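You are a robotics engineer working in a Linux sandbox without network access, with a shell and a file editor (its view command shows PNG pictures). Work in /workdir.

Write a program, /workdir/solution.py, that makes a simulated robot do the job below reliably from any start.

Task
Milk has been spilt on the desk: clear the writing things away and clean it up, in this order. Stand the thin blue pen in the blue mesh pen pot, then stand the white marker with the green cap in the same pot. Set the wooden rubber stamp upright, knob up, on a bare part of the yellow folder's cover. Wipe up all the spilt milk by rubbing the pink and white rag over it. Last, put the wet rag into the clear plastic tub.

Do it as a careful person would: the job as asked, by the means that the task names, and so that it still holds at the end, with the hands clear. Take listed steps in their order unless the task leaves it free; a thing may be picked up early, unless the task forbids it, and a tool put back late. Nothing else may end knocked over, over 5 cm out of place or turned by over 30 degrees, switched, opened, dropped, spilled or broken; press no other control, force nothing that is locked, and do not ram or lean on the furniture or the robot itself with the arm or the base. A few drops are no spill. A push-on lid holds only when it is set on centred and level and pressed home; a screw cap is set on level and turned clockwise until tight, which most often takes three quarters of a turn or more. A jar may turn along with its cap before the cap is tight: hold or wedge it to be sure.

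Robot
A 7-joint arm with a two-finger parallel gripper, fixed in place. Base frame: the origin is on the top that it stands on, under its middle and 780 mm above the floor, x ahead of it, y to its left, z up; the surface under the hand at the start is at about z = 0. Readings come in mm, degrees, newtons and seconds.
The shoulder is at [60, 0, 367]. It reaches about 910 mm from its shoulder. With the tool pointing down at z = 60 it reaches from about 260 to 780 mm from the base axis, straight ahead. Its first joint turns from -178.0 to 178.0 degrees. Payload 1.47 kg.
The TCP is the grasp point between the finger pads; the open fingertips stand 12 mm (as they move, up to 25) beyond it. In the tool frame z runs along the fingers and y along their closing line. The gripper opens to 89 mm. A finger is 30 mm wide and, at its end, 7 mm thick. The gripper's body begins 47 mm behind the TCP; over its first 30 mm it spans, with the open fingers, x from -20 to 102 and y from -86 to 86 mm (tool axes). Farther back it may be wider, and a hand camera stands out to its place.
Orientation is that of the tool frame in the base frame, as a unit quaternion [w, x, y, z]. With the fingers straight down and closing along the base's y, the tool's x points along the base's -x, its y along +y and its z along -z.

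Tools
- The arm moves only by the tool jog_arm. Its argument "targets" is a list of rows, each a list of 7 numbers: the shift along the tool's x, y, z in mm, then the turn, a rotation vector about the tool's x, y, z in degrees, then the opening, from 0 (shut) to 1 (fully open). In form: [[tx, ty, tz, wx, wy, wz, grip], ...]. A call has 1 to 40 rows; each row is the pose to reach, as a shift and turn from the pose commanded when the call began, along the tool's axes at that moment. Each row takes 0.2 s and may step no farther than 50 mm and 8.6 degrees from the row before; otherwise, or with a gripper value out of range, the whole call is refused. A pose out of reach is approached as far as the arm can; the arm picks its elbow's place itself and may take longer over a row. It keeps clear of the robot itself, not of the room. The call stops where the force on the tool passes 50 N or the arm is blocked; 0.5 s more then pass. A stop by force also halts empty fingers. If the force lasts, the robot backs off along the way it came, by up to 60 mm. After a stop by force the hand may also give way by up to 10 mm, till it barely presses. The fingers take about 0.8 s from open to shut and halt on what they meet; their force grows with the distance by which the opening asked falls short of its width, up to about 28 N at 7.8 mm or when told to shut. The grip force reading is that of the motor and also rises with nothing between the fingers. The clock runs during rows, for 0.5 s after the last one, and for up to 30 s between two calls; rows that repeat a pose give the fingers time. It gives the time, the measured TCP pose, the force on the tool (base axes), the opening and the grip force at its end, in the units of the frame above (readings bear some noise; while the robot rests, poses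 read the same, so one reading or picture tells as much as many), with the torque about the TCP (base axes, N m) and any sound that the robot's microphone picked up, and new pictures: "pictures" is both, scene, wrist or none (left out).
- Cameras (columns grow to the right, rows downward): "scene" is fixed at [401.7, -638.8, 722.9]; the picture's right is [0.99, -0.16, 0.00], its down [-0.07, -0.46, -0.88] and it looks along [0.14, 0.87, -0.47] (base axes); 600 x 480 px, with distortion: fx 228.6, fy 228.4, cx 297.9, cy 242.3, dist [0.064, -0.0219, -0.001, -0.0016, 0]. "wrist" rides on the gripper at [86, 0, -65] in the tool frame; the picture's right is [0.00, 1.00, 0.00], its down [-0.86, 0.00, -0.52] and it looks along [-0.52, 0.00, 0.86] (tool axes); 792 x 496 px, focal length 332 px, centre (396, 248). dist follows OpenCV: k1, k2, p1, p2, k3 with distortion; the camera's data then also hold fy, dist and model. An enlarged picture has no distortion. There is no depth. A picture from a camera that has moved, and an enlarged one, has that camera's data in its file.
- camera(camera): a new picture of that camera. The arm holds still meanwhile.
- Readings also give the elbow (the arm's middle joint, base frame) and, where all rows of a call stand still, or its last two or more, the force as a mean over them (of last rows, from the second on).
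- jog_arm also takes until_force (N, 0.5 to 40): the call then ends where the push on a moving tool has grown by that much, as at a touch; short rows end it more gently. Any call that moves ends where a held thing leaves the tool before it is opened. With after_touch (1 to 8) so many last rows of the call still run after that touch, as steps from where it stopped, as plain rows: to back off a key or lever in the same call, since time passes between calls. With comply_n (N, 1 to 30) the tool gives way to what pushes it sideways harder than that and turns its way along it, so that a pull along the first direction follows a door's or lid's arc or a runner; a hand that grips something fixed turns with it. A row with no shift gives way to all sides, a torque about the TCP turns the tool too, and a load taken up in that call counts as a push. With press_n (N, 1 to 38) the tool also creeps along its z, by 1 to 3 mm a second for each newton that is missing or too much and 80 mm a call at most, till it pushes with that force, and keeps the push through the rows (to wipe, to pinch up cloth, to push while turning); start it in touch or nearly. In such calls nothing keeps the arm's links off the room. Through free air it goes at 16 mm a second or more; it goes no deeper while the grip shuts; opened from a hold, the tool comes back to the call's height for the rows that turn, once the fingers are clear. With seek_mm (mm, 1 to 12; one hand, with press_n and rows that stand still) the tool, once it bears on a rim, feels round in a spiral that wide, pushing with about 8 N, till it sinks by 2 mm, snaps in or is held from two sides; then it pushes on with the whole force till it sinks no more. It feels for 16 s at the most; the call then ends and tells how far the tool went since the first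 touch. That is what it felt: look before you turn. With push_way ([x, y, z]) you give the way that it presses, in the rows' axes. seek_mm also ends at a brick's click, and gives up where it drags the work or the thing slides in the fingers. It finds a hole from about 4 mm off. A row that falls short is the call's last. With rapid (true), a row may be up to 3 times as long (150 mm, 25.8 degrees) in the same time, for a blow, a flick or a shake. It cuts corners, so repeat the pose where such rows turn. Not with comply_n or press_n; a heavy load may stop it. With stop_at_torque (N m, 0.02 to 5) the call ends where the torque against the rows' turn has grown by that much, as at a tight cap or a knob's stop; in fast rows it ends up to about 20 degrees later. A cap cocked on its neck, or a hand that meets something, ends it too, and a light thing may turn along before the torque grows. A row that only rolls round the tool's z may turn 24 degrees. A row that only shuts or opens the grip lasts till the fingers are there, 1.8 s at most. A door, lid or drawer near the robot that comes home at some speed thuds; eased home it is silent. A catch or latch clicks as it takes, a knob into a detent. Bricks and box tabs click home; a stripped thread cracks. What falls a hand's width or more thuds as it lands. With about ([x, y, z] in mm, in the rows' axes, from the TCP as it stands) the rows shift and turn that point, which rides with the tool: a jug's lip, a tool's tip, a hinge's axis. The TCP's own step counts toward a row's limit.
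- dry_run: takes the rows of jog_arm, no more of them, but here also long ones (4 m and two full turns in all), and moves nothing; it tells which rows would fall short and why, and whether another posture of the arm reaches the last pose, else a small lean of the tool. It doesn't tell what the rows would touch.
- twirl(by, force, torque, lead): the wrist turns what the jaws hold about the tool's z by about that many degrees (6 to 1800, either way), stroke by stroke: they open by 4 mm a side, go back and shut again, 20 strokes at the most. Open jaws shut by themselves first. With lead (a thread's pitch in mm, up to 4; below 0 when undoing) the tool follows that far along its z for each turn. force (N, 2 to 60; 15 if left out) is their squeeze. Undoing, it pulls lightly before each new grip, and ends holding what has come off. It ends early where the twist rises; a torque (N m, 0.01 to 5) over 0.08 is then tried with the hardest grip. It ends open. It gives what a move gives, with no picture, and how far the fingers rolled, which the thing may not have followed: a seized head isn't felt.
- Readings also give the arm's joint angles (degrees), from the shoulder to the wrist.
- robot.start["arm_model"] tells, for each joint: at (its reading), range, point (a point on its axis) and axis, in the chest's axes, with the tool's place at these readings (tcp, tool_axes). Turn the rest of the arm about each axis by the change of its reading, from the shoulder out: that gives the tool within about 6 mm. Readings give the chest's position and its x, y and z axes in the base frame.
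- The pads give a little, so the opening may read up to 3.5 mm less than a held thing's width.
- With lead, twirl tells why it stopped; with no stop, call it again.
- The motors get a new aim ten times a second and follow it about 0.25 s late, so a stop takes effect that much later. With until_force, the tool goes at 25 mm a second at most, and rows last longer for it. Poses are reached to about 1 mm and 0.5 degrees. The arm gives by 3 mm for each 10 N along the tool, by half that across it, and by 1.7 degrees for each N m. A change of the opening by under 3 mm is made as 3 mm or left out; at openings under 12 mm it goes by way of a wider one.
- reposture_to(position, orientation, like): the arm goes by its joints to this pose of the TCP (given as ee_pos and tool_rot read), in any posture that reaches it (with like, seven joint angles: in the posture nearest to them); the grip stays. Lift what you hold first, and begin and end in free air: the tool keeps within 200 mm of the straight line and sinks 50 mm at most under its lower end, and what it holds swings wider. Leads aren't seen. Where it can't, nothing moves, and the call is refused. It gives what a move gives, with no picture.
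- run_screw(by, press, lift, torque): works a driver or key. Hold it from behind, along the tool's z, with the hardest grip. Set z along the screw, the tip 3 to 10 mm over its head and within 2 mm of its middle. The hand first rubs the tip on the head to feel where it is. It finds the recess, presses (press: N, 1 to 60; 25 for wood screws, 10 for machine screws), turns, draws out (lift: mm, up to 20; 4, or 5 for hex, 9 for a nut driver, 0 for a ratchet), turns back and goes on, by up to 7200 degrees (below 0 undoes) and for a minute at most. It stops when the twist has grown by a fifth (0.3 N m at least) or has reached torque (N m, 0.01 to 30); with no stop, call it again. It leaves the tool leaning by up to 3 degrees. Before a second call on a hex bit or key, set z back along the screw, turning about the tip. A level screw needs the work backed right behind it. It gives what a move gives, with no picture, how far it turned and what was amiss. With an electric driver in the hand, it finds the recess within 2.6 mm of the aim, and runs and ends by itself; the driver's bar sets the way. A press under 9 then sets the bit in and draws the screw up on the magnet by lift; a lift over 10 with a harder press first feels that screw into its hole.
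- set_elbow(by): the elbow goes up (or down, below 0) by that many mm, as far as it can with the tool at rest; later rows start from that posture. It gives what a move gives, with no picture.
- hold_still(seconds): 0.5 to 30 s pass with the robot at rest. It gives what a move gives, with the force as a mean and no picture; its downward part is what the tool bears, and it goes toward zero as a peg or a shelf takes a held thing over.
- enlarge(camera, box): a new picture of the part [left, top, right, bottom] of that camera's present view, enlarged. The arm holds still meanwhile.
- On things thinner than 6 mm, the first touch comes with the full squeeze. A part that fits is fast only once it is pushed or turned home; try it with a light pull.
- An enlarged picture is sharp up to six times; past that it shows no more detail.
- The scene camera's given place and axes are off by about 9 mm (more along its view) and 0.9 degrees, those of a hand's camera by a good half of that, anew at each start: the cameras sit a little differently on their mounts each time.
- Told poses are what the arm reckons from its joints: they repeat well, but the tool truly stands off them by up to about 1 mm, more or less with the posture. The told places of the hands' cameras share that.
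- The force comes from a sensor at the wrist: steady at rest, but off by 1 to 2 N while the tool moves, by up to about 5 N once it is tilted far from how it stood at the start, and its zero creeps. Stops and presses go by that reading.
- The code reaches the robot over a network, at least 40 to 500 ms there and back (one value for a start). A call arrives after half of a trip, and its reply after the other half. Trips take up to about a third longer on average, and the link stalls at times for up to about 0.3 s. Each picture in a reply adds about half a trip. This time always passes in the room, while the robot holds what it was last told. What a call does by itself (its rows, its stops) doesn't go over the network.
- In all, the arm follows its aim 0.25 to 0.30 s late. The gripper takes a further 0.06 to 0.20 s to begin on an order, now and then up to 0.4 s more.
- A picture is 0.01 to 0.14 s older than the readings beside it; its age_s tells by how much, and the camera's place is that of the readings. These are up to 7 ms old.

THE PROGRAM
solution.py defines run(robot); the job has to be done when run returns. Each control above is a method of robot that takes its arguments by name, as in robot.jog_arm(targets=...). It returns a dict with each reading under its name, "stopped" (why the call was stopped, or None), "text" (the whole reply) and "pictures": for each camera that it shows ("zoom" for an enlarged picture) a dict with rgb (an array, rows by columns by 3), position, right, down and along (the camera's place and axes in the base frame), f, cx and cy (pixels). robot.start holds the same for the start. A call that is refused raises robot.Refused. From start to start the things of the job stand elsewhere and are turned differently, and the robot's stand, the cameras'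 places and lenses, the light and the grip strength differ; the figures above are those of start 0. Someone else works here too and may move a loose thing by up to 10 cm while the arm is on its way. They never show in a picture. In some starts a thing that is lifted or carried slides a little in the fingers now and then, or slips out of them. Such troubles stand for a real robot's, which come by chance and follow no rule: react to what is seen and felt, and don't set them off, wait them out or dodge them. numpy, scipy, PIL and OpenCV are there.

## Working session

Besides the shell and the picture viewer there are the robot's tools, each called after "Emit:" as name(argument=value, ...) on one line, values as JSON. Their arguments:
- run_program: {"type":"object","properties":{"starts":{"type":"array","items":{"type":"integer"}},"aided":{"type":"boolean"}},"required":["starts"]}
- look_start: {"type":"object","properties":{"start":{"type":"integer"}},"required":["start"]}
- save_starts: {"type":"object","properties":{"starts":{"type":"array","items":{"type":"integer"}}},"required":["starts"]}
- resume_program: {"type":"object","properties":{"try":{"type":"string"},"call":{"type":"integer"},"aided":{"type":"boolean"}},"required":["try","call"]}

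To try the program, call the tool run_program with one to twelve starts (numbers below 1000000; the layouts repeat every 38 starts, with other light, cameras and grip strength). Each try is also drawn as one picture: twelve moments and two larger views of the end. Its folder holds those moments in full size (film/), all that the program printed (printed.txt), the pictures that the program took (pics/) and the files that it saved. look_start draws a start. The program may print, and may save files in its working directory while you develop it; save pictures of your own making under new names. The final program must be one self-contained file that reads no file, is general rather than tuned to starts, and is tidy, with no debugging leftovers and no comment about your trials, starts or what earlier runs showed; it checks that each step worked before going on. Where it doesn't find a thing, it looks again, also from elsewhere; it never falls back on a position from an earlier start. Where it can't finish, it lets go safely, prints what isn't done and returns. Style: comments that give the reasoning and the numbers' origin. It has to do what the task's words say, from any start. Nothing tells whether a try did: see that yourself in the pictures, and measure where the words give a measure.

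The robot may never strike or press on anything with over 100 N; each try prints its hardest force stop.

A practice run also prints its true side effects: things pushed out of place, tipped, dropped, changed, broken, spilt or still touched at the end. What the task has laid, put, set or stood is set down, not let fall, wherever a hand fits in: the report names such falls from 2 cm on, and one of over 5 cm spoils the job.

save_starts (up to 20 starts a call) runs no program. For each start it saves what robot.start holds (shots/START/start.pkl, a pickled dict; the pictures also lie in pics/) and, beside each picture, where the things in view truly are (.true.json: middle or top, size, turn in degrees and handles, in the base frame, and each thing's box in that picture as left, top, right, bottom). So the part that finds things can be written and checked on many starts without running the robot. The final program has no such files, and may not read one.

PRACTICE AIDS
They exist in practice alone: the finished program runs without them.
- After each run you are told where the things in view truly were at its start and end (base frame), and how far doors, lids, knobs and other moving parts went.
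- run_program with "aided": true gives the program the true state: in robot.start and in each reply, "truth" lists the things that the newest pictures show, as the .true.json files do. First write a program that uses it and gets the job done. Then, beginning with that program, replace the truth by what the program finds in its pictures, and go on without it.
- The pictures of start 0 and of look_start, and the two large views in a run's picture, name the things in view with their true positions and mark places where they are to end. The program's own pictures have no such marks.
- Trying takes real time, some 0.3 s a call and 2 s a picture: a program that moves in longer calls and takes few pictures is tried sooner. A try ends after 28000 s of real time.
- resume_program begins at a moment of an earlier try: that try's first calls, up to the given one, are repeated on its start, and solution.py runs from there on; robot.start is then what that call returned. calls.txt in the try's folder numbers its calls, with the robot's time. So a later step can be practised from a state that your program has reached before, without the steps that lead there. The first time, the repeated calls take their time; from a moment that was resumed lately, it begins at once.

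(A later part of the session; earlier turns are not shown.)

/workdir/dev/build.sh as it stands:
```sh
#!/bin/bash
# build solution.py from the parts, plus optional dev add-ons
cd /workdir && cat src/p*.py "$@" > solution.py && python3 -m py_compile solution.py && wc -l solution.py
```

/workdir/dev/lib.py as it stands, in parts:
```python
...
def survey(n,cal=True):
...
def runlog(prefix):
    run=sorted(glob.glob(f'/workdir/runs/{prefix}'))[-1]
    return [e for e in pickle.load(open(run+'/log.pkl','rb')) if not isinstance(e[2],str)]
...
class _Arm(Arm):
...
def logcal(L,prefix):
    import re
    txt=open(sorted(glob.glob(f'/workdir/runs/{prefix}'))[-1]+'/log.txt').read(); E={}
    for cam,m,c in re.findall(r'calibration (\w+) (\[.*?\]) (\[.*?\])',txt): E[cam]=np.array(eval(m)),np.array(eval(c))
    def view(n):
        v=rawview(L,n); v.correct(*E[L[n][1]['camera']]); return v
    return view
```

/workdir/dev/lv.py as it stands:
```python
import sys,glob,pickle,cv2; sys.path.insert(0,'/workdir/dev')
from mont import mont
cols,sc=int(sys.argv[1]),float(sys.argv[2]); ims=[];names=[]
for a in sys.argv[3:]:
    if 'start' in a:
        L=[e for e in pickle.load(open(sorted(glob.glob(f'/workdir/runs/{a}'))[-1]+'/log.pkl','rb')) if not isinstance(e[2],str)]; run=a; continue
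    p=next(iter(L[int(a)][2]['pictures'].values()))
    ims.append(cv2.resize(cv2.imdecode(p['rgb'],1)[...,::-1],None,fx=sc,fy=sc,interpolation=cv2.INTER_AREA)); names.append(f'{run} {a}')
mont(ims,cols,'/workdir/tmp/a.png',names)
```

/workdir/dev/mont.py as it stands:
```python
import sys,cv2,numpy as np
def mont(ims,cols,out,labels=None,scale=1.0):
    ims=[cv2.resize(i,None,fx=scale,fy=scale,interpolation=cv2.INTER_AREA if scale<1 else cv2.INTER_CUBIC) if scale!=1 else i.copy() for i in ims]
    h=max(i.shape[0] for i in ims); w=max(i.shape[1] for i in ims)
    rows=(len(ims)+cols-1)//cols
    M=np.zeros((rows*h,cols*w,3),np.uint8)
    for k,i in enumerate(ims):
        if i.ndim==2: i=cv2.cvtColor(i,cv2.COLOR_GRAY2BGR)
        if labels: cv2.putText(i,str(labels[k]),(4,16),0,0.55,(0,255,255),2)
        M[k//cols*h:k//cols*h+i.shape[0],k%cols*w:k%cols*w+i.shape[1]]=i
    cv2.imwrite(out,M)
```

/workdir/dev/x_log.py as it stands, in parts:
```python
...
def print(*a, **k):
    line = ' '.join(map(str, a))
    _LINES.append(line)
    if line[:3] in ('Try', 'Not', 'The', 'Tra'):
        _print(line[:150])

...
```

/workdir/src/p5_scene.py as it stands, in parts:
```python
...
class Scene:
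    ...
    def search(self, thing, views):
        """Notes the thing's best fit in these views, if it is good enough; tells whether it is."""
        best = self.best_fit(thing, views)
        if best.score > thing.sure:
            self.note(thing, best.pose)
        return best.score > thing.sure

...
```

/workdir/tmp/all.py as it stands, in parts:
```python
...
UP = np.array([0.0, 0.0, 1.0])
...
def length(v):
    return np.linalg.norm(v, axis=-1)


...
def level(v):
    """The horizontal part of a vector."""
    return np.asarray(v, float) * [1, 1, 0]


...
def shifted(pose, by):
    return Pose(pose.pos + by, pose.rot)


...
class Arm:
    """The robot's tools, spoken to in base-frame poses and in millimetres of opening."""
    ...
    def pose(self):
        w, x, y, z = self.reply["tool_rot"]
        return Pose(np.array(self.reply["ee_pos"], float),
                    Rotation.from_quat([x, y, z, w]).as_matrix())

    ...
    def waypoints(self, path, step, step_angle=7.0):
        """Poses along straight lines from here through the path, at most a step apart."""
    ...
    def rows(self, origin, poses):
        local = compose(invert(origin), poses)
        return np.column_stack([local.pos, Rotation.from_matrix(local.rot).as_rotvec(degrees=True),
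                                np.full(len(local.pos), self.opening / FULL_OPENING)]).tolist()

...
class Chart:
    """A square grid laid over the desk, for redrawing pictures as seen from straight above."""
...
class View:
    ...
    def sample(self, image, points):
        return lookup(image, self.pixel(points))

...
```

Emit:
run_program(starts=[88,96,99,111,94], aided=true)

```text
start 88: the program ran to its end; ended at 687 s after 396 calls; force stops 0; side effects: none; picture: runs/017_start88/film.png
truly, at the start (base frame, mm): pen middle [843.0, -79.0, 5.0], turned 14.0 degrees; pen pot middle [679.0, 15.0, 49.0], turned -65.0 degrees; marker pen middle [656.0, 133.0, 9.0], turned -150.0 degrees; rubber stamp middle [376.0, 13.0, 39.0], turned 99.0 degrees; yellow folder middle [603.0, 370.0, 25.0], turned 6.0 degrees; pink rag middle [867.0, 219.0, 8.0], its own corners [[801.0, 137.0, 1.0], [923.0, 185.0, 1.0], [942.0, 296.0, 5.0], [790.0, 297.0, 1.0]], 46% lying open; clear tub middle [500.0, 70.0, 30.0], turned 0.0 degrees; computer case middle [325.0, 544.0, 145.0], turned -5.0 degrees; small bubble wrap scrap middle [255.0, 315.0, 18.0], its own corners [[240.0, 261.0, 10.0], [308.0, 296.0, 29.0], [269.0, 368.0, 7.0], [202.0, 331.0, 3.0]], 95% lying open; near lead connector middle [282.0, 304.0, 9.0], turned -84.0 degrees; near lead plug middle [317.0, 259.0, 20.0], turned 125.0 degrees; far video lead plug middle [217.0, 365.0, 7.0], turned 68.0 degrees; near power lead middle [296.0, 236.0, 6.0]; crumpled plastic bag middle [312.0, 246.0, 4.0], its own corners [[209.0, 159.0, 7.0], [398.0, 169.0, 0.0], [416.0, 330.0, 1.0], [216.0, 328.0, 0.0]], 80% lying open; large bubble wrap middle [111.0, 333.0, 25.0], its own corners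 [[-3.0, 180.0, 62.0], [177.0, 154.0, 40.0], [246.0, 481.0, 50.0], [28.0, 514.0, 58.0]], 86% lying open; near video lead plug middle [369.0, 337.0, 8.0], turned -98.0 degrees
truly, at the end (base frame, mm): pen middle [679.0, 40.0, 73.0], turned -93.0 degrees; pen pot middle [679.0, 15.0, 49.0], turned -65.0 degrees; marker pen middle [662.0, 4.0, 72.0], turned 72.0 degrees; rubber stamp middle [700.0, 315.0, 62.0], turned -48.0 degrees; yellow folder middle [603.0, 370.0, 25.0], turned 6.0 degrees; pink rag middle [533.0, -20.0, 21.0], its own corners [[561.0, -30.0, 5.0], [552.0, 6.0, 5.0], [516.0, -26.0, 7.0], [519.0, -46.0, 20.0]], 14% lying open; clear tub middle [545.0, -11.0, 30.0], turned 0.0 degrees; near power lead middle [296.0, 236.0, 6.0]; near lead plug middle [317.0, 259.0, 20.0], turned 125.0 degrees; crumpled plastic bag middle [312.0, 246.0, 4.0], its own corners [[209.0, 159.0, 7.0], [398.0, 169.0, 0.0], [416.0, 330.0, 1.0], [216.0, 328.0, 0.0]], 80% lying open; near lead connector middle [282.0, 304.0, 9.0], turned -84.0 degrees; small bubble wrap scrap middle [255.0, 315.0, 18.0], its own corners [[240.0, 261.0, 10.0], [308.0, 296.0, 29.0], [269.0, 368.0, 7.0], [202.0, 331.0, 3.0]], 95% lying open; near video lead plug middle [369.0, 337.0, 8.0], turned -98.0 degrees; video lead middle [496.0, 307.0, 4.0]; far lead connector middle [401.0, 349.0, 9.0], turned -92.0 degrees; top paper sheet middle [535.0, 339.0, 26.0], its own corners [[449.0, 224.0, 14.0], [644.0, 244.0, 16.0], [622.0, 454.0, 37.0], [427.0, 433.0, 35.0]], 100% lying open
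truly, parts that move: computer power button slides from 0 (shut) to 2 (open) mm: -0 at the start, -0 to -0 on the way, -0 at the end; lower blue folder cover turns from 0 (shut) to 178 (open) degrees: -0 at the start, -0 to -0 on the way, -0 at the end; upper blue folder cover turns from 0 (shut) to 178 (open) degrees: -0 at the start, -0 to -0 on the way, -0 at the end; yellow folder cover turns from 0 (shut) to 178 (open) degrees: -0 at the start, -0 to -0 on the way, -0 at the end; left key slides from 0 (shut) to 3 (open) mm: -0 at the start, -0 to -0 on the way, -0 at the end; down key slides from 0 (shut) to 3 (open) mm: -0 at the start, -0 to -0 on the way, -0 at the end; right shift key slides from 0 (shut) to 3 (open) mm: -0 at the start, -0 to -0 on the way, -0 at the end; enter key slides from 0 (shut) to 3 (open) mm: -0 at the start, -0 to -0 on the way, -0 at the end
Trying again: the arm was stopped: stopped in row 4: the held thing left the tool; the commanded pose is now the measured one
Trying again: the arm was stopped: stopped in row 6: the held thing left the tool; the commanded pose is now the measured one
Trying again: the pen isn't seen where it belongs
Trying again: the tub is no longer where it was
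The job is done.

start 96: the program ran to its end; ended at 499 s after 278 calls; force stops 0; side effects: none; picture: runs/017_start96/film.png
truly, at the start (base frame, mm): pen middle [821.0, -83.0, 5.0], turned 67.0 degrees; pen pot middle [623.0, 21.0, 49.0], turned -15.0 degrees; marker pen middle [605.0, 95.0, 9.0], turned 0.0 degrees; rubber stamp middle [353.0, -74.0, 39.0], turned 24.0 degrees; yellow folder middle [553.0, 370.0, 25.0], turned 6.0 degrees; pink rag middle [817.0, 219.0, 8.0], its own corners [[751.0, 137.0, 1.0], [873.0, 185.0, 1.0], [892.0, 296.0, 5.0], [740.0, 297.0, 1.0]], 46% lying open; clear tub middle [450.0, 70.0, 30.0], turned 0.0 degrees; near lead plug middle [267.0, 259.0, 20.0], turned 125.0 degrees; near power lead middle [246.0, 236.0, 6.0]; crumpled plastic bag middle [262.0, 246.0, 4.0], its own corners [[159.0, 159.0, 7.0], [348.0, 169.0, 0.0], [366.0, 330.0, 1.0], [166.0, 328.0, 0.0]], 80% lying open; near lead connector middle [232.0, 304.0, 9.0], turned -84.0 degrees; near video lead plug middle [319.0, 337.0, 8.0], turned -98.0 degrees; small bubble wrap scrap middle [205.0, 315.0, 18.0], its own corners [[190.0, 261.0, 10.0], [258.0, 296.0, 29.0], [219.0, 368.0, 7.0], [152.0, 331.0, 3.0]], 95% lying open; video lead middle [446.0, 307.0, 4.0]; top paper sheet middle [485.0, 339.0, 26.0], its own corners [[399.0, 224.0, 14.0], [594.0, 244.0, 16.0], [572.0, 454.0, 37.0], [377.0, 433.0, 35.0]], 100% lying open; middle paper sheet middle [485.0, 340.0, 26.0], its own corners [[402.0, 222.0, 14.0], [596.0, 248.0, 17.0], [567.0, 458.0, 37.0], [373.0, 431.0, 35.0]], 100% lying open
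truly, at the end (base frame, mm): pen middle [630.0, 19.0, 62.0], turned 126.0 degrees; pen pot middle [623.0, 21.0, 49.0], turned -15.0 degrees; marker pen middle [601.0, 22.0, 72.0], turned 65.0 degrees; rubber stamp middle [668.0, 321.0, 62.0], turned 129.0 degrees; yellow folder middle [553.0, 370.0, 25.0], turned 6.0 degrees; pink rag middle [446.0, 80.0, 21.0], its own corners [[437.0, 101.0, 5.0], [432.0, 79.0, 5.0], [462.0, 70.0, 5.0], [473.0, 114.0, 5.0]], 18% lying open; clear tub middle [450.0, 70.0, 30.0], turned 0.0 degrees; near power lead middle [246.0, 236.0, 6.0]; near lead plug middle [267.0, 259.0, 20.0], turned 125.0 degrees; crumpled plastic bag middle [262.0, 246.0, 4.0], its own corners [[159.0, 159.0, 7.0], [348.0, 169.0, 0.0], [366.0, 330.0, 1.0], [166.0, 328.0, 0.0]], 80% lying open; video lead middle [446.0, 307.0, 4.0]; near lead connector middle [232.0, 304.0, 9.0], turned -84.0 degrees; near video lead plug middle [319.0, 337.0, 8.0], turned -98.0 degrees; top paper sheet middle [485.0, 339.0, 26.0], its own corners [[399.0, 224.0, 14.0], [594.0, 244.0, 16.0], [572.0, 454.0, 37.0], [377.0, 433.0, 36.0]], 100% lying open; bottom paper sheet middle [487.0, 338.0, 25.0], its own corners [[396.0, 226.0, 14.0], [592.0, 239.0, 15.0], [578.0, 449.0, 36.0], [382.0, 436.0, 35.0]], 100% lying open; middle paper sheet middle [484.0, 340.0, 26.0], its own corners [[402.0, 222.0, 14.0], [596.0, 249.0, 17.0], [567.0, 458.0, 37.0], [373.0, 431.0, 35.0]], 100% lying open
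truly, parts that move: computer power button slides from 0 (shut) to 2 (open) mm: -0 at the start, -0 to -0 on the way, -0 at the end; lower blue folder cover turns from 0 (shut) to 178 (open) degrees: -0 at the start, -0 to -0 on the way, -0 at the end; upper blue folder cover turns from 0 (shut) to 178 (open) degrees: -0 at the start, -0 to -0 on the way, -0 at the end; yellow folder cover turns from 0 (shut) to 178 (open) degrees: -0 at the start, -0 to -0 on the way, -0 at the end; left key slides from 0 (shut) to 3 (open) mm: -0 at the start, -0 to -0 on the way, -0 at the end; right key slides from 0 (shut) to 3 (open) mm: -0 at the start, -0 to -0 on the way, -0 at the end; number pad zero key slides from 0 (shut) to 3 (open) mm: -0 at the start, -0 to -0 on the way, -0 at the end; number pad dot key slides from 0 (shut) to 3 (open) mm: -0 at the start, -0 to -0 on the way, -0 at the end
Trying again: the pen isn't in the fingers
The job is done.

start 99: the program ran to its end; ended at 372 s after 235 calls; force stops 0; side effects: none; picture: runs/017_start99/film.png
truly, at the start (base frame, mm): pen middle [805.0, -41.0, 5.0], turned 162.0 degrees; pen pot middle [641.0, -38.0, 49.0], turned -173.0 degrees; marker pen middle [588.0, 103.0, 9.0], turned -77.0 degrees; rubber stamp middle [174.0, 9.0, 39.0], turned 106.0 degrees; yellow folder middle [553.0, 370.0, 25.0], turned 6.0 degrees; pink rag middle [817.0, 219.0, 8.0], its own corners [[751.0, 137.0, 1.0], [873.0, 185.0, 1.0], [892.0, 296.0, 5.0], [740.0, 297.0, 1.0]], 46% lying open; clear tub middle [339.0, -19.0, 30.0], turned -14.0 degrees; computer case middle [275.0, 544.0, 145.0], turned -5.0 degrees; top paper sheet middle [485.0, 339.0, 26.0], its own corners [[399.0, 224.0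, 14.0], [594.0, 244.0, 16.0], [572.0, 454.0, 37.0], [377.0, 433.0, 35.0]], 100% lying open; middle paper sheet middle [485.0, 340.0, 26.0], its own corners [[402.0, 222.0, 14.0], [596.0, 248.0, 17.0], [567.0, 458.0, 37.0], [373.0, 431.0, 35.0]], 100% lying open; bottom paper sheet middle [487.0, 338.0, 25.0], its own corners [[396.0, 226.0, 14.0], [592.0, 239.0, 15.0], [578.0, 450.0, 36.0], [382.0, 436.0, 35.0]], 100% lying open; far lead connector middle [351.0, 349.0, 9.0], turned -92.0 degrees; near video lead plug middle [319.0, 337.0, 8.0], turned -98.0 degrees; video lead middle [446.0, 307.0, 4.0]; far lead plug middle [325.0, 429.0, 20.0], turned 150.0 degrees; yellow folder cover middle [553.0, 371.0, 27.0], turned to -0.0 degrees (shut 0.0, open 178.0)
truly, at the end (base frame, mm): pen middle [640.0, -64.0, 74.0], turned -88.0 degrees; pen pot middle [641.0, -38.0, 49.0], turned -173.0 degrees; marker pen middle [650.0, -43.0, 68.0], turned 131.0 degrees; rubber stamp middle [669.0, 319.0, 62.0], turned -116.0 degrees; yellow folder middle [553.0, 370.0, 25.0], turned 6.0 degrees; pink rag middle [337.0, -26.0, 23.0], its own corners [[321.0, 2.0, 6.0], [318.0, -67.0, 5.0], [363.0, -88.0, 5.0], [377.0, -25.0, 6.0]], 19% lying open; clear tub middle [339.0, -19.0, 30.0], turned -14.0 degrees; near power lead middle [246.0, 236.0, 6.0]; near lead plug middle [267.0, 259.0, 20.0], turned 125.0 degrees; crumpled plastic bag middle [262.0, 246.0, 4.0], its own corners [[159.0, 159.0, 7.0], [348.0, 169.0, 0.0], [366.0, 330.0, 1.0], [166.0, 328.0, 0.0]], 80% lying open; video lead middle [446.0, 307.0, 4.0]; near lead connector middle [232.0, 304.0, 9.0], turned -84.0 degrees; near video lead plug middle [319.0, 337.0, 8.0], turned -98.0 degrees; top paper sheet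 middle [485.0, 339.0, 26.0], its own corners [[399.0, 224.0, 14.0], [594.0, 244.0, 16.0], [572.0, 454.0, 37.0], [377.0, 433.0, 36.0]], 100% lying open; bottom paper sheet middle [487.0, 338.0, 25.0], its own corners [[396.0, 226.0, 14.0], [592.0, 239.0, 15.0], [578.0, 449.0, 36.0], [382.0, 436.0, 35.0]], 100% lying open; middle paper sheet middle [484.0, 340.0, 26.0], its own corners [[402.0, 222.0, 14.0], [596.0, 249.0, 17.0], [567.0, 458.0, 37.0], [373.0, 431.0, 35.0]], 100% lying open
truly, parts that move: yellow folder cover turns from 0 (shut) to 178 (open) degrees: -0 at the start, -0 to -0 on the way, -0 at the end; right monitor screen turns from 0 (shut) to 16 (open) degrees: -0 at the start, -0 to -0 on the way, -0 at the end; computer power button slides from 0 (shut) to 2 (open) mm: -0 at the start, -0 to -0 on the way, -0 at the end; lower blue folder cover turns from 0 (shut) to 178 (open) degrees: -0 at the start, -0 to -0 on the way, -0 at the end; upper blue folder cover turns from 0 (shut) to 178 (open) degrees: -0 at the start, -0 to -0 on the way, -0 at the end; down key slides from 0 (shut) to 3 (open) mm: -0 at the start, -0 to -0 on the way, -0 at the end; left key slides from 0 (shut) to 3 (open) mm: -0 at the start, -0 to -0 on the way, -0 at the end; right key slides from 0 (shut) to 3 (open) mm: -0 at the start, -0 to -0 on the way, -0 at the end
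The job is done.

start 111: the program ran to its end; ended at 486 s after 305 calls; force stops 0; side effects: none; picture: runs/017_start111/film.png
truly, at the start (base frame, mm): pen middle [697.0, -78.0, 5.0], turned 130.0 degrees; pen pot middle [416.0, -83.0, 49.0], turned 53.0 degrees; marker pen middle [574.0, 94.0, 9.0], turned -44.0 degrees; rubber stamp middle [157.0, -10.0, 39.0], turned 82.0 degrees; yellow folder middle [553.0, 370.0, 25.0], turned 6.0 degrees; pink rag middle [817.0, 219.0, 8.0], its own corners [[751.0, 137.0, 1.0], [873.0, 185.0, 1.0], [892.0, 296.0, 5.0], [740.0, 297.0, 1.0]], 46% lying open; clear tub middle [450.0, 70.0, 30.0], turned 0.0 degrees
truly, at the end (base frame, mm): pen middle [426.0, -86.0, 62.0], turned -141.0 degrees; pen pot middle [416.0, -83.0, 49.0], turned 53.0 degrees; marker pen middle [413.0, -74.0, 72.0], turned -87.0 degrees; rubber stamp middle [666.0, 315.0, 62.0], turned -113.0 degrees; yellow folder middle [553.0, 370.0, 25.0], turned 6.0 degrees; pink rag middle [440.0, 57.0, 22.0], its own corners [[460.0, 19.0, 6.0], [475.0, 64.0, 7.0], [430.0, 76.0, 5.0], [424.0, 60.0, 13.0]], 15% lying open; clear tub middle [450.0, 70.0, 30.0], turned 0.0 degrees; near power lead middle [246.0, 236.0, 6.0]; near lead plug middle [267.0, 259.0, 20.0], turned 125.0 degrees; crumpled plastic bag middle [262.0, 246.0, 4.0], its own corners [[159.0, 159.0, 7.0], [348.0, 169.0, 0.0], [366.0, 330.0, 1.0], [166.0, 328.0, 0.0]], 80% lying open; video lead middle [446.0, 307.0, 4.0]; near lead connector middle [232.0, 304.0, 9.0], turned -84.0 degrees; near video lead plug middle [319.0, 337.0, 8.0], turned -98.0 degrees; top paper sheet middle [485.0, 339.0, 26.0], its own corners [[399.0, 224.0, 14.0], [594.0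, 244.0, 16.0], [572.0, 454.0, 37.0], [377.0, 433.0, 36.0]], 100% lying open; bottom paper sheet middle [487.0, 338.0, 25.0], its own corners [[396.0, 226.0, 14.0], [592.0, 239.0, 15.0], [578.0, 449.0, 36.0], [382.0, 436.0, 35.0]], 100% lying open; middle paper sheet middle [484.0, 340.0, 26.0], its own corners [[402.0, 222.0, 14.0], [596.0, 249.0, 17.0], [567.0, 458.0, 37.0], [373.0, 431.0, 35.0]], 100% lying open
truly, parts that move: computer power button slides from 0 (shut) to 2 (open) mm: -0 at the start, -0 to -0 on the way, -0 at the end; lower blue folder cover turns from 0 (shut) to 178 (open) degrees: -0 at the start, -0 to -0 on the way, -0 at the end; upper blue folder cover turns from 0 (shut) to 178 (open) degrees: -0 at the start, -0 to -0 on the way, -0 at the end; yellow folder cover turns from 0 (shut) to 178 (open) degrees: -0 at the start, -0 to -0 on the way, -0 at the end; left key slides from 0 (shut) to 3 (open) mm: -0 at the start, -0 to -0 on the way, -0 at the end; down key slides from 0 (shut) to 3 (open) mm: -0 at the start, -0 to -0 on the way, -0 at the end; right ctrl key slides from 0 (shut) to 3 (open) mm: 0 at the start, 0 to 0 on the way, 0 at the end; right shift key slides from 0 (shut) to 3 (open) mm: -0 at the start, -0 to -0 on the way, -0 at the end
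Trying again: the pen is no longer where it was
Trying again: the pen isn't seen where it belongs
Trying again: there is no way to carry the stamp
The job is done.

start 94: the program ran to its end; ended at 439 s after 244 calls; force stops 0; side effects: none; picture: runs/017_start94/film.png
truly, at the start (base frame, mm): pen middle [684.0, -102.0, 5.0], turned 159.0 degrees; pen pot middle [488.0, -84.0, 49.0], turned -126.0 degrees; marker pen middle [593.0, 86.0, 9.0], turned 95.0 degrees; rubber stamp middle [197.0, -19.0, 39.0], turned 115.0 degrees; yellow folder middle [603.0, 370.0, 25.0], turned 6.0 degrees; pink rag middle [867.0, 219.0, 8.0], its own corners [[801.0, 137.0, 1.0], [923.0, 185.0, 1.0], [942.0, 296.0, 5.0], [790.0, 297.0, 1.0]], 46% lying open; clear tub middle [500.0, 70.0, 30.0], turned 0.0 degrees; top paper sheet middle [535.0, 339.0, 26.0], its own corners [[449.0, 224.0, 14.0], [644.0, 244.0, 16.0], [622.0, 454.0, 37.0], [427.0, 433.0, 35.0]], 100% lying open; middle paper sheet middle [535.0, 340.0, 26.0], its own corners [[452.0, 222.0, 14.0], [646.0, 248.0, 17.0], [617.0, 458.0, 37.0], [423.0, 431.0, 35.0]], 100% lying open; bottom paper sheet middle [537.0, 338.0, 25.0], its own corners [[446.0, 226.0, 14.0], [642.0, 239.0, 15.0], [628.0, 450.0, 36.0], [432.0, 436.0, 35.0]], 100% lying open; video lead middle [496.0, 307.0, 4.0]; upper blue folder cover middle [605.0, 339.0, 21.0], turned to -0.0 degrees (shut 0.0, open 178.0); near video lead plug middle [369.0, 337.0, 8.0], turned -98.0 degrees; far lead connector middle [401.0, 349.0, 9.0], turned -92.0 degrees; near lead plug middle [317.0, 259.0, 20.0], turned 125.0 degrees; upper blue folder middle [606.0, 338.0, 19.0], turned 4.0 degrees
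truly, at the end (base frame, mm): pen middle [470.0, -102.0, 74.0], turned 45.0 degrees; pen pot middle [488.0, -84.0, 49.0], turned -126.0 degrees; marker pen middle [499.0, -91.0, 72.0], turned -94.0 degrees; rubber stamp middle [706.0, 319.0, 62.0], turned -55.0 degrees; yellow folder middle [603.0, 370.0, 25.0], turned 6.0 degrees; pink rag middle [495.0, 66.0, 20.0], its own corners [[483.0, 138.0, 5.0], [490.0, 76.0, 5.0], [518.0, 112.0, 6.0], [528.0, 99.0, 5.0]], 16% lying open; clear tub middle [500.0, 70.0, 30.0], turned 0.0 degrees; near power lead middle [296.0, 236.0, 6.0]; near lead plug middle [317.0, 259.0, 20.0], turned 125.0 degrees; crumpled plastic bag middle [312.0, 246.0, 4.0], its own corners [[209.0, 159.0, 7.0], [398.0, 169.0, 0.0], [416.0, 330.0, 1.0], [216.0, 328.0, 0.0]], 80% lying open; near lead connector middle [282.0, 304.0, 9.0], turned -84.0 degrees; small bubble wrap scrap middle [255.0, 315.0, 18.0], its own corners [[240.0, 261.0, 10.0], [308.0, 296.0, 29.0], [269.0, 368.0, 7.0], [202.0, 331.0, 3.0]], 95% lying open; near video lead plug middle [369.0, 337.0, 8.0], turned -98.0 degrees; video lead middle [496.0, 307.0, 4.0]; far lead connector middle [401.0, 349.0, 9.0], turned -92.0 degrees; top paper sheet middle [535.0, 339.0, 26.0], its own corners [[449.0, 224.0, 14.0], [644.0, 244.0, 16.0], [622.0, 454.0, 37.0], [427.0, 433.0, 35.0]], 100% lying open
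truly, parts that move: upper blue folder cover turns from 0 (shut) to 178 (open) degrees: -0 at the start, -0 to -0 on the way, -0 at the end; computer power button slides from 0 (shut) to 2 (open) mm: -0 at the start, -0 to -0 on the way, -0 at the end; lower blue folder cover turns from 0 (shut) to 178 (open) degrees: -0 at the start, -0 to -0 on the way, -0 at the end; yellow folder cover turns from 0 (shut) to 178 (open) degrees: -0 at the start, -0 to -0 on the way, -0 at the end; down key slides from 0 (shut) to 3 (open) mm: -0 at the start, -0 to -0 on the way, -0 at the end; up key slides from 0 (shut) to 3 (open) mm: -0 at the start, -0 to -0 on the way, -0 at the end; left key slides from 0 (shut) to 3 (open) mm: -0 at the start, -0 to -0 on the way, -0 at the end; right monitor screen turns from 0 (shut) to 16 (open) degrees: -0 at the start, -0 to -0 on the way, -0 at the end
The job is done.
```

View /workdir/runs/017_start88/film.png

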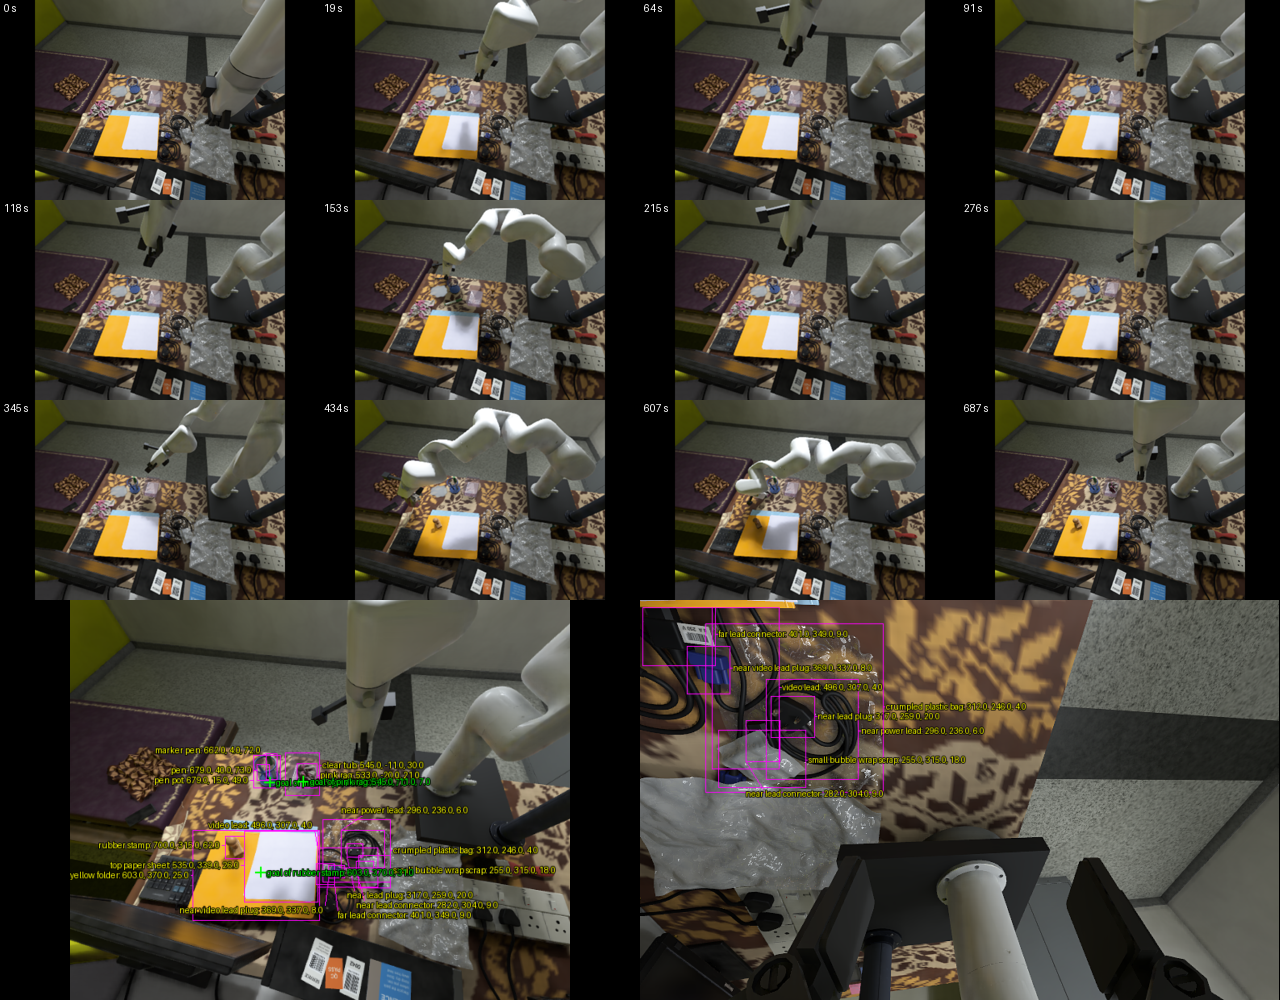

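```bash
cd /workdir && cat > dev/endpics.py <<'EOF'
# for each run: top view of the milk area from the first and from the last survey
import sys; sys.path.insert(0,'dev')
from lib import *
import re
ims=[];names=[]
for run in sorted(sum([glob.glob('runs/'+a) for a in sys.argv[1:]],[])):
    pre=run[5:]; L=runlog(pre); view=logcal(L,pre); txt=open(run+'/log.txt').read()
    c=np.array([*map(float,re.search(r'milk \[\s*(\S+)\s+(\S+)',txt).groups()),0])
    ch=Chart(c,130,0.8)
    cams=[i for i,e in enumerate(L) if e[0]=='camera' and e[1]['camera']=='wrist']
    def best(idx):
        V=[view(i) for i in idx]; V=[v for v in V if v.sample(v.clear,ch.points).mean()>.9]
        v=min(V,key=lambda v:length(v.place-c)+3*length(level(v.place-c)))
        return v.sample(v.rgb,ch.points)[::-1]
    last=int(re.findall(r'== survey[^\n]*\n(?:\s+TRUTH[^\n]*\n)*\s+(\d+)',txt)[-1])
    ims+= [best(cams[:8]),best([i for i in cams if i>=last])]; names+=[pre+' before',pre+' after']
mont([np.ascontiguousarray(i[...,::-1]) for i in ims],6,'/workdir/tmp/b.png',names)
EOF
python3 dev/endpics.py '017_*'; grep -h "milk seen\|== rub" runs/017_start*/log.txt | cut -c1-150
```

```text
      milk seen 3 views [([752.0, 49.0], 11975), ([757.0, 143.0], 50)]
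== rub 
      milk seen 3 views []
      milk seen 3 views [([801.0, 49.0], 11868)]
== rub 
      milk seen 3 views []
== rub 
      milk seen 3 views []
== rub 
      milk seen 3 views []
      milk seen 3 views [([801.0, 49.0], 11868)]
== rub 
      milk seen 3 views []
      milk seen 3 views [([750.0, 50.0], 12637), ([755.0, 148.0], 31)]
== rub 
      milk seen 3 views []
      milk seen 3 views [([752.0, 49.0], 11937), ([757.0, 143.0], 31)]
== rub 
      milk seen 3 views []
```

View /workdir/tmp/b.png

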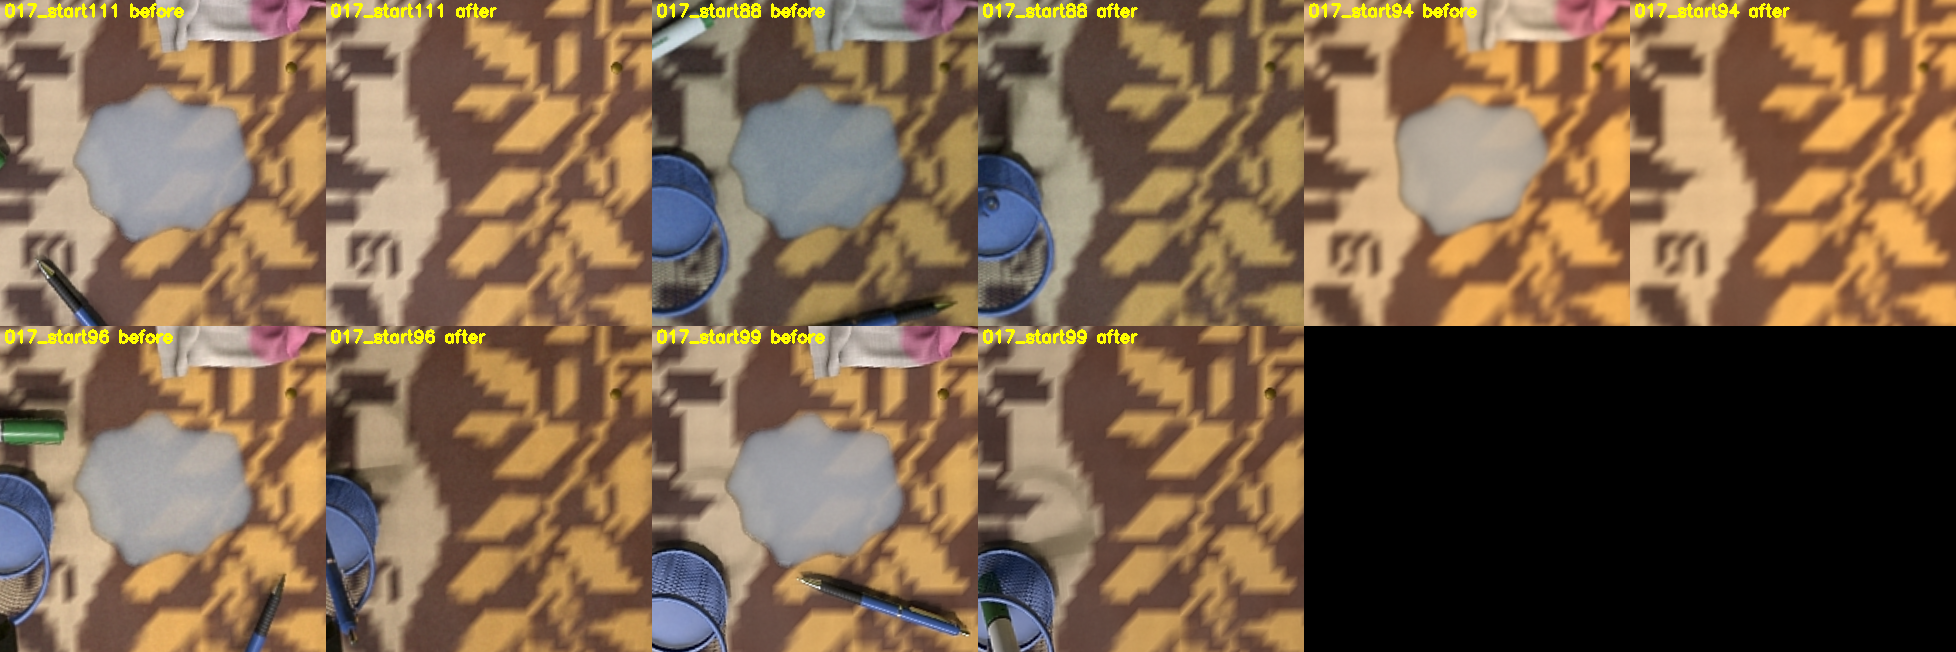

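```bash
cd /workdir && for s in 111 88; do echo "=== $s"; grep -B9 "^Trying" runs/017_start$s/log.txt | grep -v "camera\|enlarge" | cut -c1-190; done; grep -h "REGRIP\|MOVED" runs/017_start*/log.txt | cut -c1-190; grep -c REFUSED runs/017_start*/log.txt
```

```text
=== 111
      cost 1.7 opening 31.6 tilt 10 joints [-12.  71.   0.  44.   6.  73.  36.]
   20 t38 jog_arm 1  [361.4  89.2 333.7] F[-0.2 -0.3  0. ] w31.3  
      TRUTH pen [697.0, -78.0, 5.0] -> [659.0, -43.0, 5.0]
   21 t40 repostu   [ 728.7 -119.9   82.4] F[ 0.6  0.3 -0.4] w31.3  
      TRUTH pen [659.0, -43.0, 5.0] -> [652.0, -37.0, 5.0]
      TRUTH pen [652.0, -37.0, 5.0] -> [629.0, -14.0, 5.0]
      MOVED pen [(-0.0, 1.0), (0.02, 1.0)] change [0.85] err [ 66.8 -66.9  -0.2]
Trying again: the pen is no longer where it was
--
   85 t142 jog_arm 1  [414.4 -79.9 197.7] F[-1.6 -2.2  1.3] w88.4  
   86 t143 repostu   [414.7  23.9 222.3] F[-1.5 -1.9  0.9] w88.4  
   88 t145 repostu   [ 481.  -120.3  251.7] F[ 1.1 -0.7 -0.6] w88.4  
   90 t147 repostu   [ 394.  -112.3  262.5] F[0.2 0.2 0.3] w88.4  
      fit pot 3v 0.77 at [416.7 -83.4  49. ] z[0.0, 0.0, 1.0] err [ 0.7 -0.4 -0. ] 0.1s
      fit pen 3v 0.55 at [426.  -81.5  62.7] z[-0.43, -0.33, -0.84] err [3.  1.5 0.7] 0.4s
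Trying again: the pen isn't seen where it belongs
--
  165 t268 jog_arm 5 {'until_force': 3.5} [165.7  -9.8  70.1] F[ 2.  -1.1 -1.3] w53.5  
  166 t269 hold_st  {'seconds': 0.5} [165.8  -9.8  70.2] F[ 1.9 -1.1 -1.3] w53.5  
  167 t270 jog_arm 1  [165.9  -9.7  70.2] F[ 2.  -1.  -0.7] w30.9  
  168 t271 jog_arm 4  [165.8  -9.5  70.7] F[ 1.5 -0.9 -1.1] w30.9  
      grip stamp [18.   0.  27.1] z[-0.76, 0.0, -0.65] [(0.37, 0.8), (0.29, 0.19)] truth [17.8  0.4 26.5]
== put  folder
  171 dry_run row 1 (row 1: the arm would meet the robot's body; short by 60.0 mm and 0.0 degrees; another posture of the arm reaches the last pose)
Trying again: there is no way to carry the stamp
=== 88
   24 t45 jog_arm 1  [794.8 -90.9  84.3] F[-0.2  0.5  0.5] w32.0  
   25 t46 hold_st  {'seconds': 0.5} [794.7 -91.   84.2] F[-0.1  0.1  0.3] w32.0  
   26 t49 jog_arm 11 {'until_force': 5} [794.4 -90.8  31.8] F[-0.1  0.   0.2] w32.0  
   27 t51 jog_arm 7 {'until_force': 3.5} [795.2 -91.1  28.4] F[-0.4  0.4  0.7] w32.0 stopped in row 7: the force on the tool changed by as much as was asked; the commanded pos 
   28 t52 hold_st  {'seconds': 0.5} [795.2 -91.2  28.4] F[-0.3  0.3  0.5] w32.0  
   29 t54 jog_arm 1  [794.4 -90.7  28.9] F[-0.3  0.2  0.4] w12.0  
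      TRUTH pen [842.0, -78.0, 5.0] -> [836.0, -81.0, 5.0]
   30 t56 jog_arm 4  [793.9 -90.8  83.2] F[-0.2  0.   0.1] w0.0 stopped in row 4: the held thing left the tool; the commanded pose is now the measured one 
Trying again: the arm was stopped: stopped in row 4: the held thing left the tool; the commanded pose is now the measured one
--
      TRUTH pen [836.0, -79.0, 6.0] -> [835.0, -80.0, 59.0]
   59 t108 jog_arm 4  [786.7 -91.5  82.9] F[-0.1 -0.3  0.2] w10.0  
      grip pen [37.6  0.  40.3] z[0.94, 0.0, 0.34] [(0.9, 0.81), (0.57, 0.84)] truth [39.6  0.4 39.6]
== put  pot
   62 dry_run 
      TRUTH pen [836.0, -80.0, 59.0] -> [826.0, -79.0, 6.0]
   63 t112 jog_arm 24  [780.9 -85.8 243.3] F[-0.3  0.   0.6] w0.0 stopped in row 6: the held thing left the tool; the commanded pose is now the measured one 
Trying again: the arm was stopped: stopped in row 6: the held thing left the tool; the commanded pose is now the measured one
--
  117 t204 jog_arm 1  [678.4  12.1 195.4] F[0.1 0.3 1.1] w88.4  
  118 t206 repostu   [669.6 -10.  259.4] F[0.1 0.3 0.9] w88.4  
  120 t208 repostu   [691.4  72.4 258.8] F[-0.1 -0.1  0.5] w88.4  
  122 t210 repostu   [589.   92.6 232.3] F[-0.3  0.   0.4] w88.4  
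      fit pot 3v 0.75 at [678.3  14.7  49. ] z[0.0, 0.0, 1.0] err [-0.7 -0.3 -0. ] 0.1s
      fit pen 3v 0.53 at [680.5  37.2  70.1] z[-0.07, 0.32, 0.95] err [ 1.5 -2.8 -2.9] 0.4s
Trying again: the pen isn't seen where it belongs
--
== choose_grip marker 
      cost 1.7 opening 40 tilt 11 joints [-26.  44.  37. 113. -56.  30.  20.]
  140 t241 jog_arm 1  [361.8  88.3 332.9] F[0.  0.1 0.5] w39.6  
      TRUTH clear tub [500.0, 70.0, 30.0] -> [538.0, 1.0, 30.0]
  141 t243 repostu   [610.5 108.6  83. ] F[-0.2  0.4  0.4] w39.6  
      TRUTH clear tub [538.0, 1.0, 30.0] -> [545.0, -11.0, 30.0]
      MOVED tub [(0.03, 0.26), (0.02, 1.0)] change [0.75] err [-46.2  81.7   0. ]
Trying again: the tub is no longer where it was
      MOVED pen [(-0.0, 1.0), (0.02, 1.0)] change [0.85] err [ 66.8 -66.9  -0.2]
      grip pen [-39.8   0.   48.7] z[-0.89, -0.0, 0.45] [(-0.02, 0.5), (0.86, 0.81)] truth [-34.5  -0.   46.7] REGRIP from [-32.8  -0.   47.4]
      grip marker [-41.7  -0.   47.4] z[-0.87, -0.0, 0.49] [(0.08, 0.75), (0.57, 0.82)] truth [-37.6   0.3  44.7] REGRIP from [-37.1   0.   44.9]
      MOVED tub [(0.03, 0.26), (0.02, 1.0)] change [0.75] err [-46.2  81.7   0. ]
      grip stamp [12.2 -0.  43.2] z[-0.36, -0.0, -0.93] [(0.6, 0.83), (0.15, 0.13)] truth [11.8  0.5 32.5] REGRIP from [11.9 -0.  32.9]
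      grip stamp [ 9.9  0.  35.8] z[-0.38, -0.0, -0.93] [(0.59, 0.8), (0.34, 0.5)] truth [13.2  1.3 32.3] REGRIP from [12.2 -0.  43.2]
      grip stamp [22.5  0.  39.7] z[-0.65, 0.0, -0.76] [(0.52, 0.84), (0.33, 0.24)] truth [16.   0.3 29.4] REGRIP from [14.9 -0.  30.5]
      grip stamp [17.7  0.  37.2] z[-0.62, 0.0, -0.79] [(0.4, 0.81), (0.25, 0.27)] truth [13.8  0.8 30.7] REGRIP from [22.5  0.  39.7]
      grip pen [-32.3  -0.   50. ] z[-0.86, -0.0, 0.52] [(0.11, 0.59), (0.41, 0.76)] truth [-31.3   0.6  46.5] REGRIP from [-33.3   0.   46.7]
      grip stamp [13.2  0.  41.1] z[-0.48, 0.0, -0.88] [(0.52, 0.82), (0.34, 0.54)] truth [ 8.2  0.3 36.2] REGRIP from [11.3  0.  33.8]
      grip stamp [ 9.   0.  42.4] z[-0.36, -0.0, -0.93] [(0.53, 0.82), (0.44, 0.43)] truth [ 7.9 -0.2 34.8] REGRIP from [13.2  0.  41.1]
runs/017_start111/log.txt:3
runs/017_start88/log.txt:3
runs/017_start94/log.txt:2
runs/017_start96/log.txt:1
runs/017_start99/log.txt:3
```

```bash
cd /workdir && python3 - <<'EOF'
import re,glob,numpy as np
for f in sorted(glob.glob('runs/01[0-7]_start*/log.txt')):
    prev=None
    for l in open(f):
        if l.startswith('== take'): prev=None
        m=re.search(r'grip (\w+) \[(.*?)\] z(\[.*?\]).*truth \[(.*?)\]',l)
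        if m:
            t=np.array(m[4].split(),float); b=np.array(m[2].split(),float)
            if prev is not None and np.linalg.norm(t-prev)>1.5: print(f[5:17],m[1],'slid',prev,'->',t,'believed',b)
            if prev is None and 'REGRIP' not in l and np.linalg.norm(t-b)>4: print(f[5:17],m[1],'first off',b,t)
            prev=t
EOF
grep -h "REFUSED" runs/017_start*/log.txt | cut -c1-200 | sort | uniq -c; grep -A12 "171 dry_run" runs/017_start111/log.txt | cut -c1-150; grep -B22 "171 dry_run" runs/017_start111/log.txt | cut -c1-150 | head -16
```

```text
011_start0/l pen slid [-22.    0.9  41.3] -> [-23.2   1.   43.2] believed [-19.   -0.   43.4]
011_start39/ pen slid [37.8  0.3 38.3] -> [36.7 -0.3 39.7] believed [38.1  0.  39.7]
012_start0/l pen slid [-23.2   2.3  41.5] -> [-23.8   1.7  43.2] believed [-23.9   0.   42.7]
013_start0/l pen slid [-22.3   1.7  41.2] -> [-24.6   1.7  43.3] believed [-39.7  -0.   40. ]
013_start0/l marker slid [36.1  0.3 46.6] -> [29.7 -1.6 54.2] believed [30.   0.  53.8]
013_start47/ pen slid [33.9 -1.8 48.4] -> [32.2 -0.6 48.4] believed [29.9 -0.  49.9]
014_start0/l pen slid [-23.2   2.   40.2] -> [-23.8   2.6  43.4] believed [-23.3   0.   42.3]
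014_start0/l stamp first off [11.7  0.  32.4] [15.3  1.6 30.7]
014_start0/l stamp slid [15.3  1.6 30.7] -> [15.7  2.9 29.8] believed [11.7  0.  32.4]
014_start47/ stamp slid [12.7 -0.2 32.8] -> [12.3  0.4 31.3] believed [11.5  0.  33. ]
015_start0/l pen slid [-23.3   1.4  41.2] -> [-23.1   2.   42.6] believed [-23.7   0.   42.3]
015_start41/ marker slid [-40.9   1.7  38.8] -> [-42.3   0.9  40. ] believed [-40.9   0.   39.7]
015_start41/ stamp slid [15.4  0.2 30.3] -> [16.8 -0.  31.4] believed [14.4  0.  31.2]
015_start45/ marker slid [-34.1   1.7  47.7] -> [-35.2   0.9  48.5] believed [-34.9   0.   47.6]
015_start50/ pen slid [39.9 -0.1 38.3] -> [38.1  1.1 39.1] believed [38.7 -0.  39.2]
015_start50/ marker slid [52.8  0.3 19. ] -> [52.6 -1.9 18.7] believed [52.   0.  19.3]
015_start50/ stamp slid [11.8  0.1 32.8] -> [11.  -3.3 30.5] believed [11.   0.  32.8]
015_start58/ stamp slid [10.8 -0.6 33.4] -> [12.6 -1.  31.9] believed [11.1  0.  32.8]
016_start111 pen slid [-46.4   0.3  31. ] -> [-27.   -1.9  61. ] believed [-25.9   0.   61.9]
016_start76/ pen first off [-23.8  -0.   41.9] [-20.    2.7  39.6]
016_start88/ pen slid [40.3 -0.7 38.7] -> [38.8 -0.8 38. ] believed [38.7 -0.  39.6]
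016_start94/ pen slid [-51.3   0.1  19.3] -> [-52.4  -0.8  16.2] believed [-52.   -0.   20.6]
016_start94/ marker slid [-40.8  -2.   40.1] -> [-40.2  -1.   41.8] believed [-39.9  -0.   41.2]
016_start96/ pen slid [-30.9  -0.4  44.5] -> [-30.8  -0.5  46.3] believed [-32.9   0.   46.5]
016_start96/ marker slid [-39.9   2.8  39.8] -> [-41.3   1.7  39.7] believed [-40.7   0.   39.4]
016_start99/ pen slid [35.  -1.9 28.5] -> [36.7 -1.3 28.7] believed [35.8  0.  29.6]
017_start88/ marker slid [51.9 -0.3 19.6] -> [53.3 -0.2 18.8] believed [52.   0.  19.2]
017_start88/ stamp slid [11.8  0.5 32.5] -> [13.2  1.3 32.3] believed [ 9.9  0.  35.8]
017_start94/ stamp slid [16.   0.3 29.4] -> [13.8  0.8 30.7] believed [17.7  0.  37.2]
017_start96/ stamp slid [ 8.2  0.3 36.2] -> [ 7.9 -0.2 34.8] believed [ 9.   0.  42.4]
017_start99/ pen slid [34.8 -2.1 29.1] -> [36.6 -1.3 28.3] believed [35.8 -0.  29.6]
     12    ? reposture_to REFUSED it found no way there; nothing moved
  171 dry_run row 1 (row 1: the arm would meet the robot's body; short by 60.0 mm and 0.0 degrees; another posture of the arm reaches the last pose)
Trying again: there is no way to carry the stamp
== recover 
  172 t273 jog_arm 13  [165.8  -9.5  71.1] F[ 1.7 -0.9 -1.5] w30.9  
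== survey stamp
      TRUTH rubber stamp [157.0, -10.0, 40.0] -> [527.0, 185.0, 447.0]
  173 t275 repostu   [501.6 172.4 462.9] F[-1.   0.9  0.3] w30.9  
  174 camera 
      TRUTH rubber stamp [527.0, 185.0, 447.0] -> [671.0, 141.0, 315.0]
  175 t277 repostu   [641.4 138.1 328.6] F[-2.   0.6  1. ] w30.9  
  176 camera 
  177 enlarge 
      TRUTH rubber stamp [670.0, 141.0, 315.0] -> [604.0, -104.0, 285.0]
      fit pot 3v 0.70 at [417.  -83.8  49. ] z[0.0, 0.0, 1.0] err [ 1.  -0.8  0. ] 0.1s
      fit marker 3v 0.68 at [414.7 -79.8  70.8] z[0.03, -0.06, -1.0] err [ 1.7 -5.8 -1.2] 0.5s
== take stamp 
== choose_grip stamp 
      cost 3.7 opening 53.0 tilt 50 joints [ -2.   6.  -0. 159.  -2.  65.  -1.]
  157 t252 jog_arm 1  [ 429.6 -146.1  251.5] F[ 0.7  0.6 -0.5] w53.5  
   ? reposture_to REFUSED it found no way there; nothing moved
  158 dry_run 
  159 t260 jog_arm 36  [167.7  -9.5 126.5] F[ 2.  -0.9 -1.2] w53.5  
  160 camera 
  161 enlarge 
  162 t262 jog_arm 1  [167.7  -9.5 126.5] F[ 2.1 -1.  -1.3] w53.5  
  163 t263 hold_st  {'seconds': 0.5} [167.8  -9.5 126.5] F[ 2.  -1.  -1.3] w53.5  
  164 t266 jog_arm 11 {'until_force': 5} [166.7  -9.8  74.5] F[ 1.5 -1.  -1.5] w53.5  
  165 t268 jog_arm 5 {'until_force': 3.5} [165.7  -9.8  70.1] F[ 2.  -1.1 -1.3] w53.5  
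  166 t269 hold_st  {'seconds': 0.5} [165.8  -9.8  70.2] F[ 1.9 -1.1 -1.3] w53.5  
```

```bash
cd /workdir && sed -n 165,172p runs/017_start111/calls.txt | cut -c1-160; cat > dev/x_try.py <<'EOF'

def run(robot):
    arm = Arm(robot)
    print(arm.pose.pos, arm.joints, arm.width)
    arm.opening = 0
    for d in ([0,0,55],[5,0,55],[15,0,55],[30,0,55],[10,0,5],[20,0,5],[20,0,20],[0,0,3],[0,0,10]):
        r = robot.dry_run(targets=arm.rows(arm.pose, arm.waypoints([shifted(arm.pose, np.array(d, float))], 15)))
        print(d, r.get('would fall short', 'ok')[:110])
    for d in ([10,0,5],[20,0,5],[30,0,5]):
        r = robot.dry_run(targets=arm.rows(arm.pose, arm.waypoints([shifted(arm.pose, np.array(d, float)), shifted(arm.pose, np.array(d, float)+50*UP)], 15)))
        print(d, 'then up', r.get('would fall short', 'ok')[:110])
EOF
dev/build.sh dev/x_try.py; python3 dev/lv.py 2 1 017_start111 169 170
```

```text
165 267.6 s jog_arm
166 268.7 s hold_still
167 270.0 s jog_arm
168 270.9 s jog_arm
169 271.1 s camera
170 271.4 s enlarge
171 272.3 s dry_run
172 273.2 s jog_arm
2245 solution.py
```

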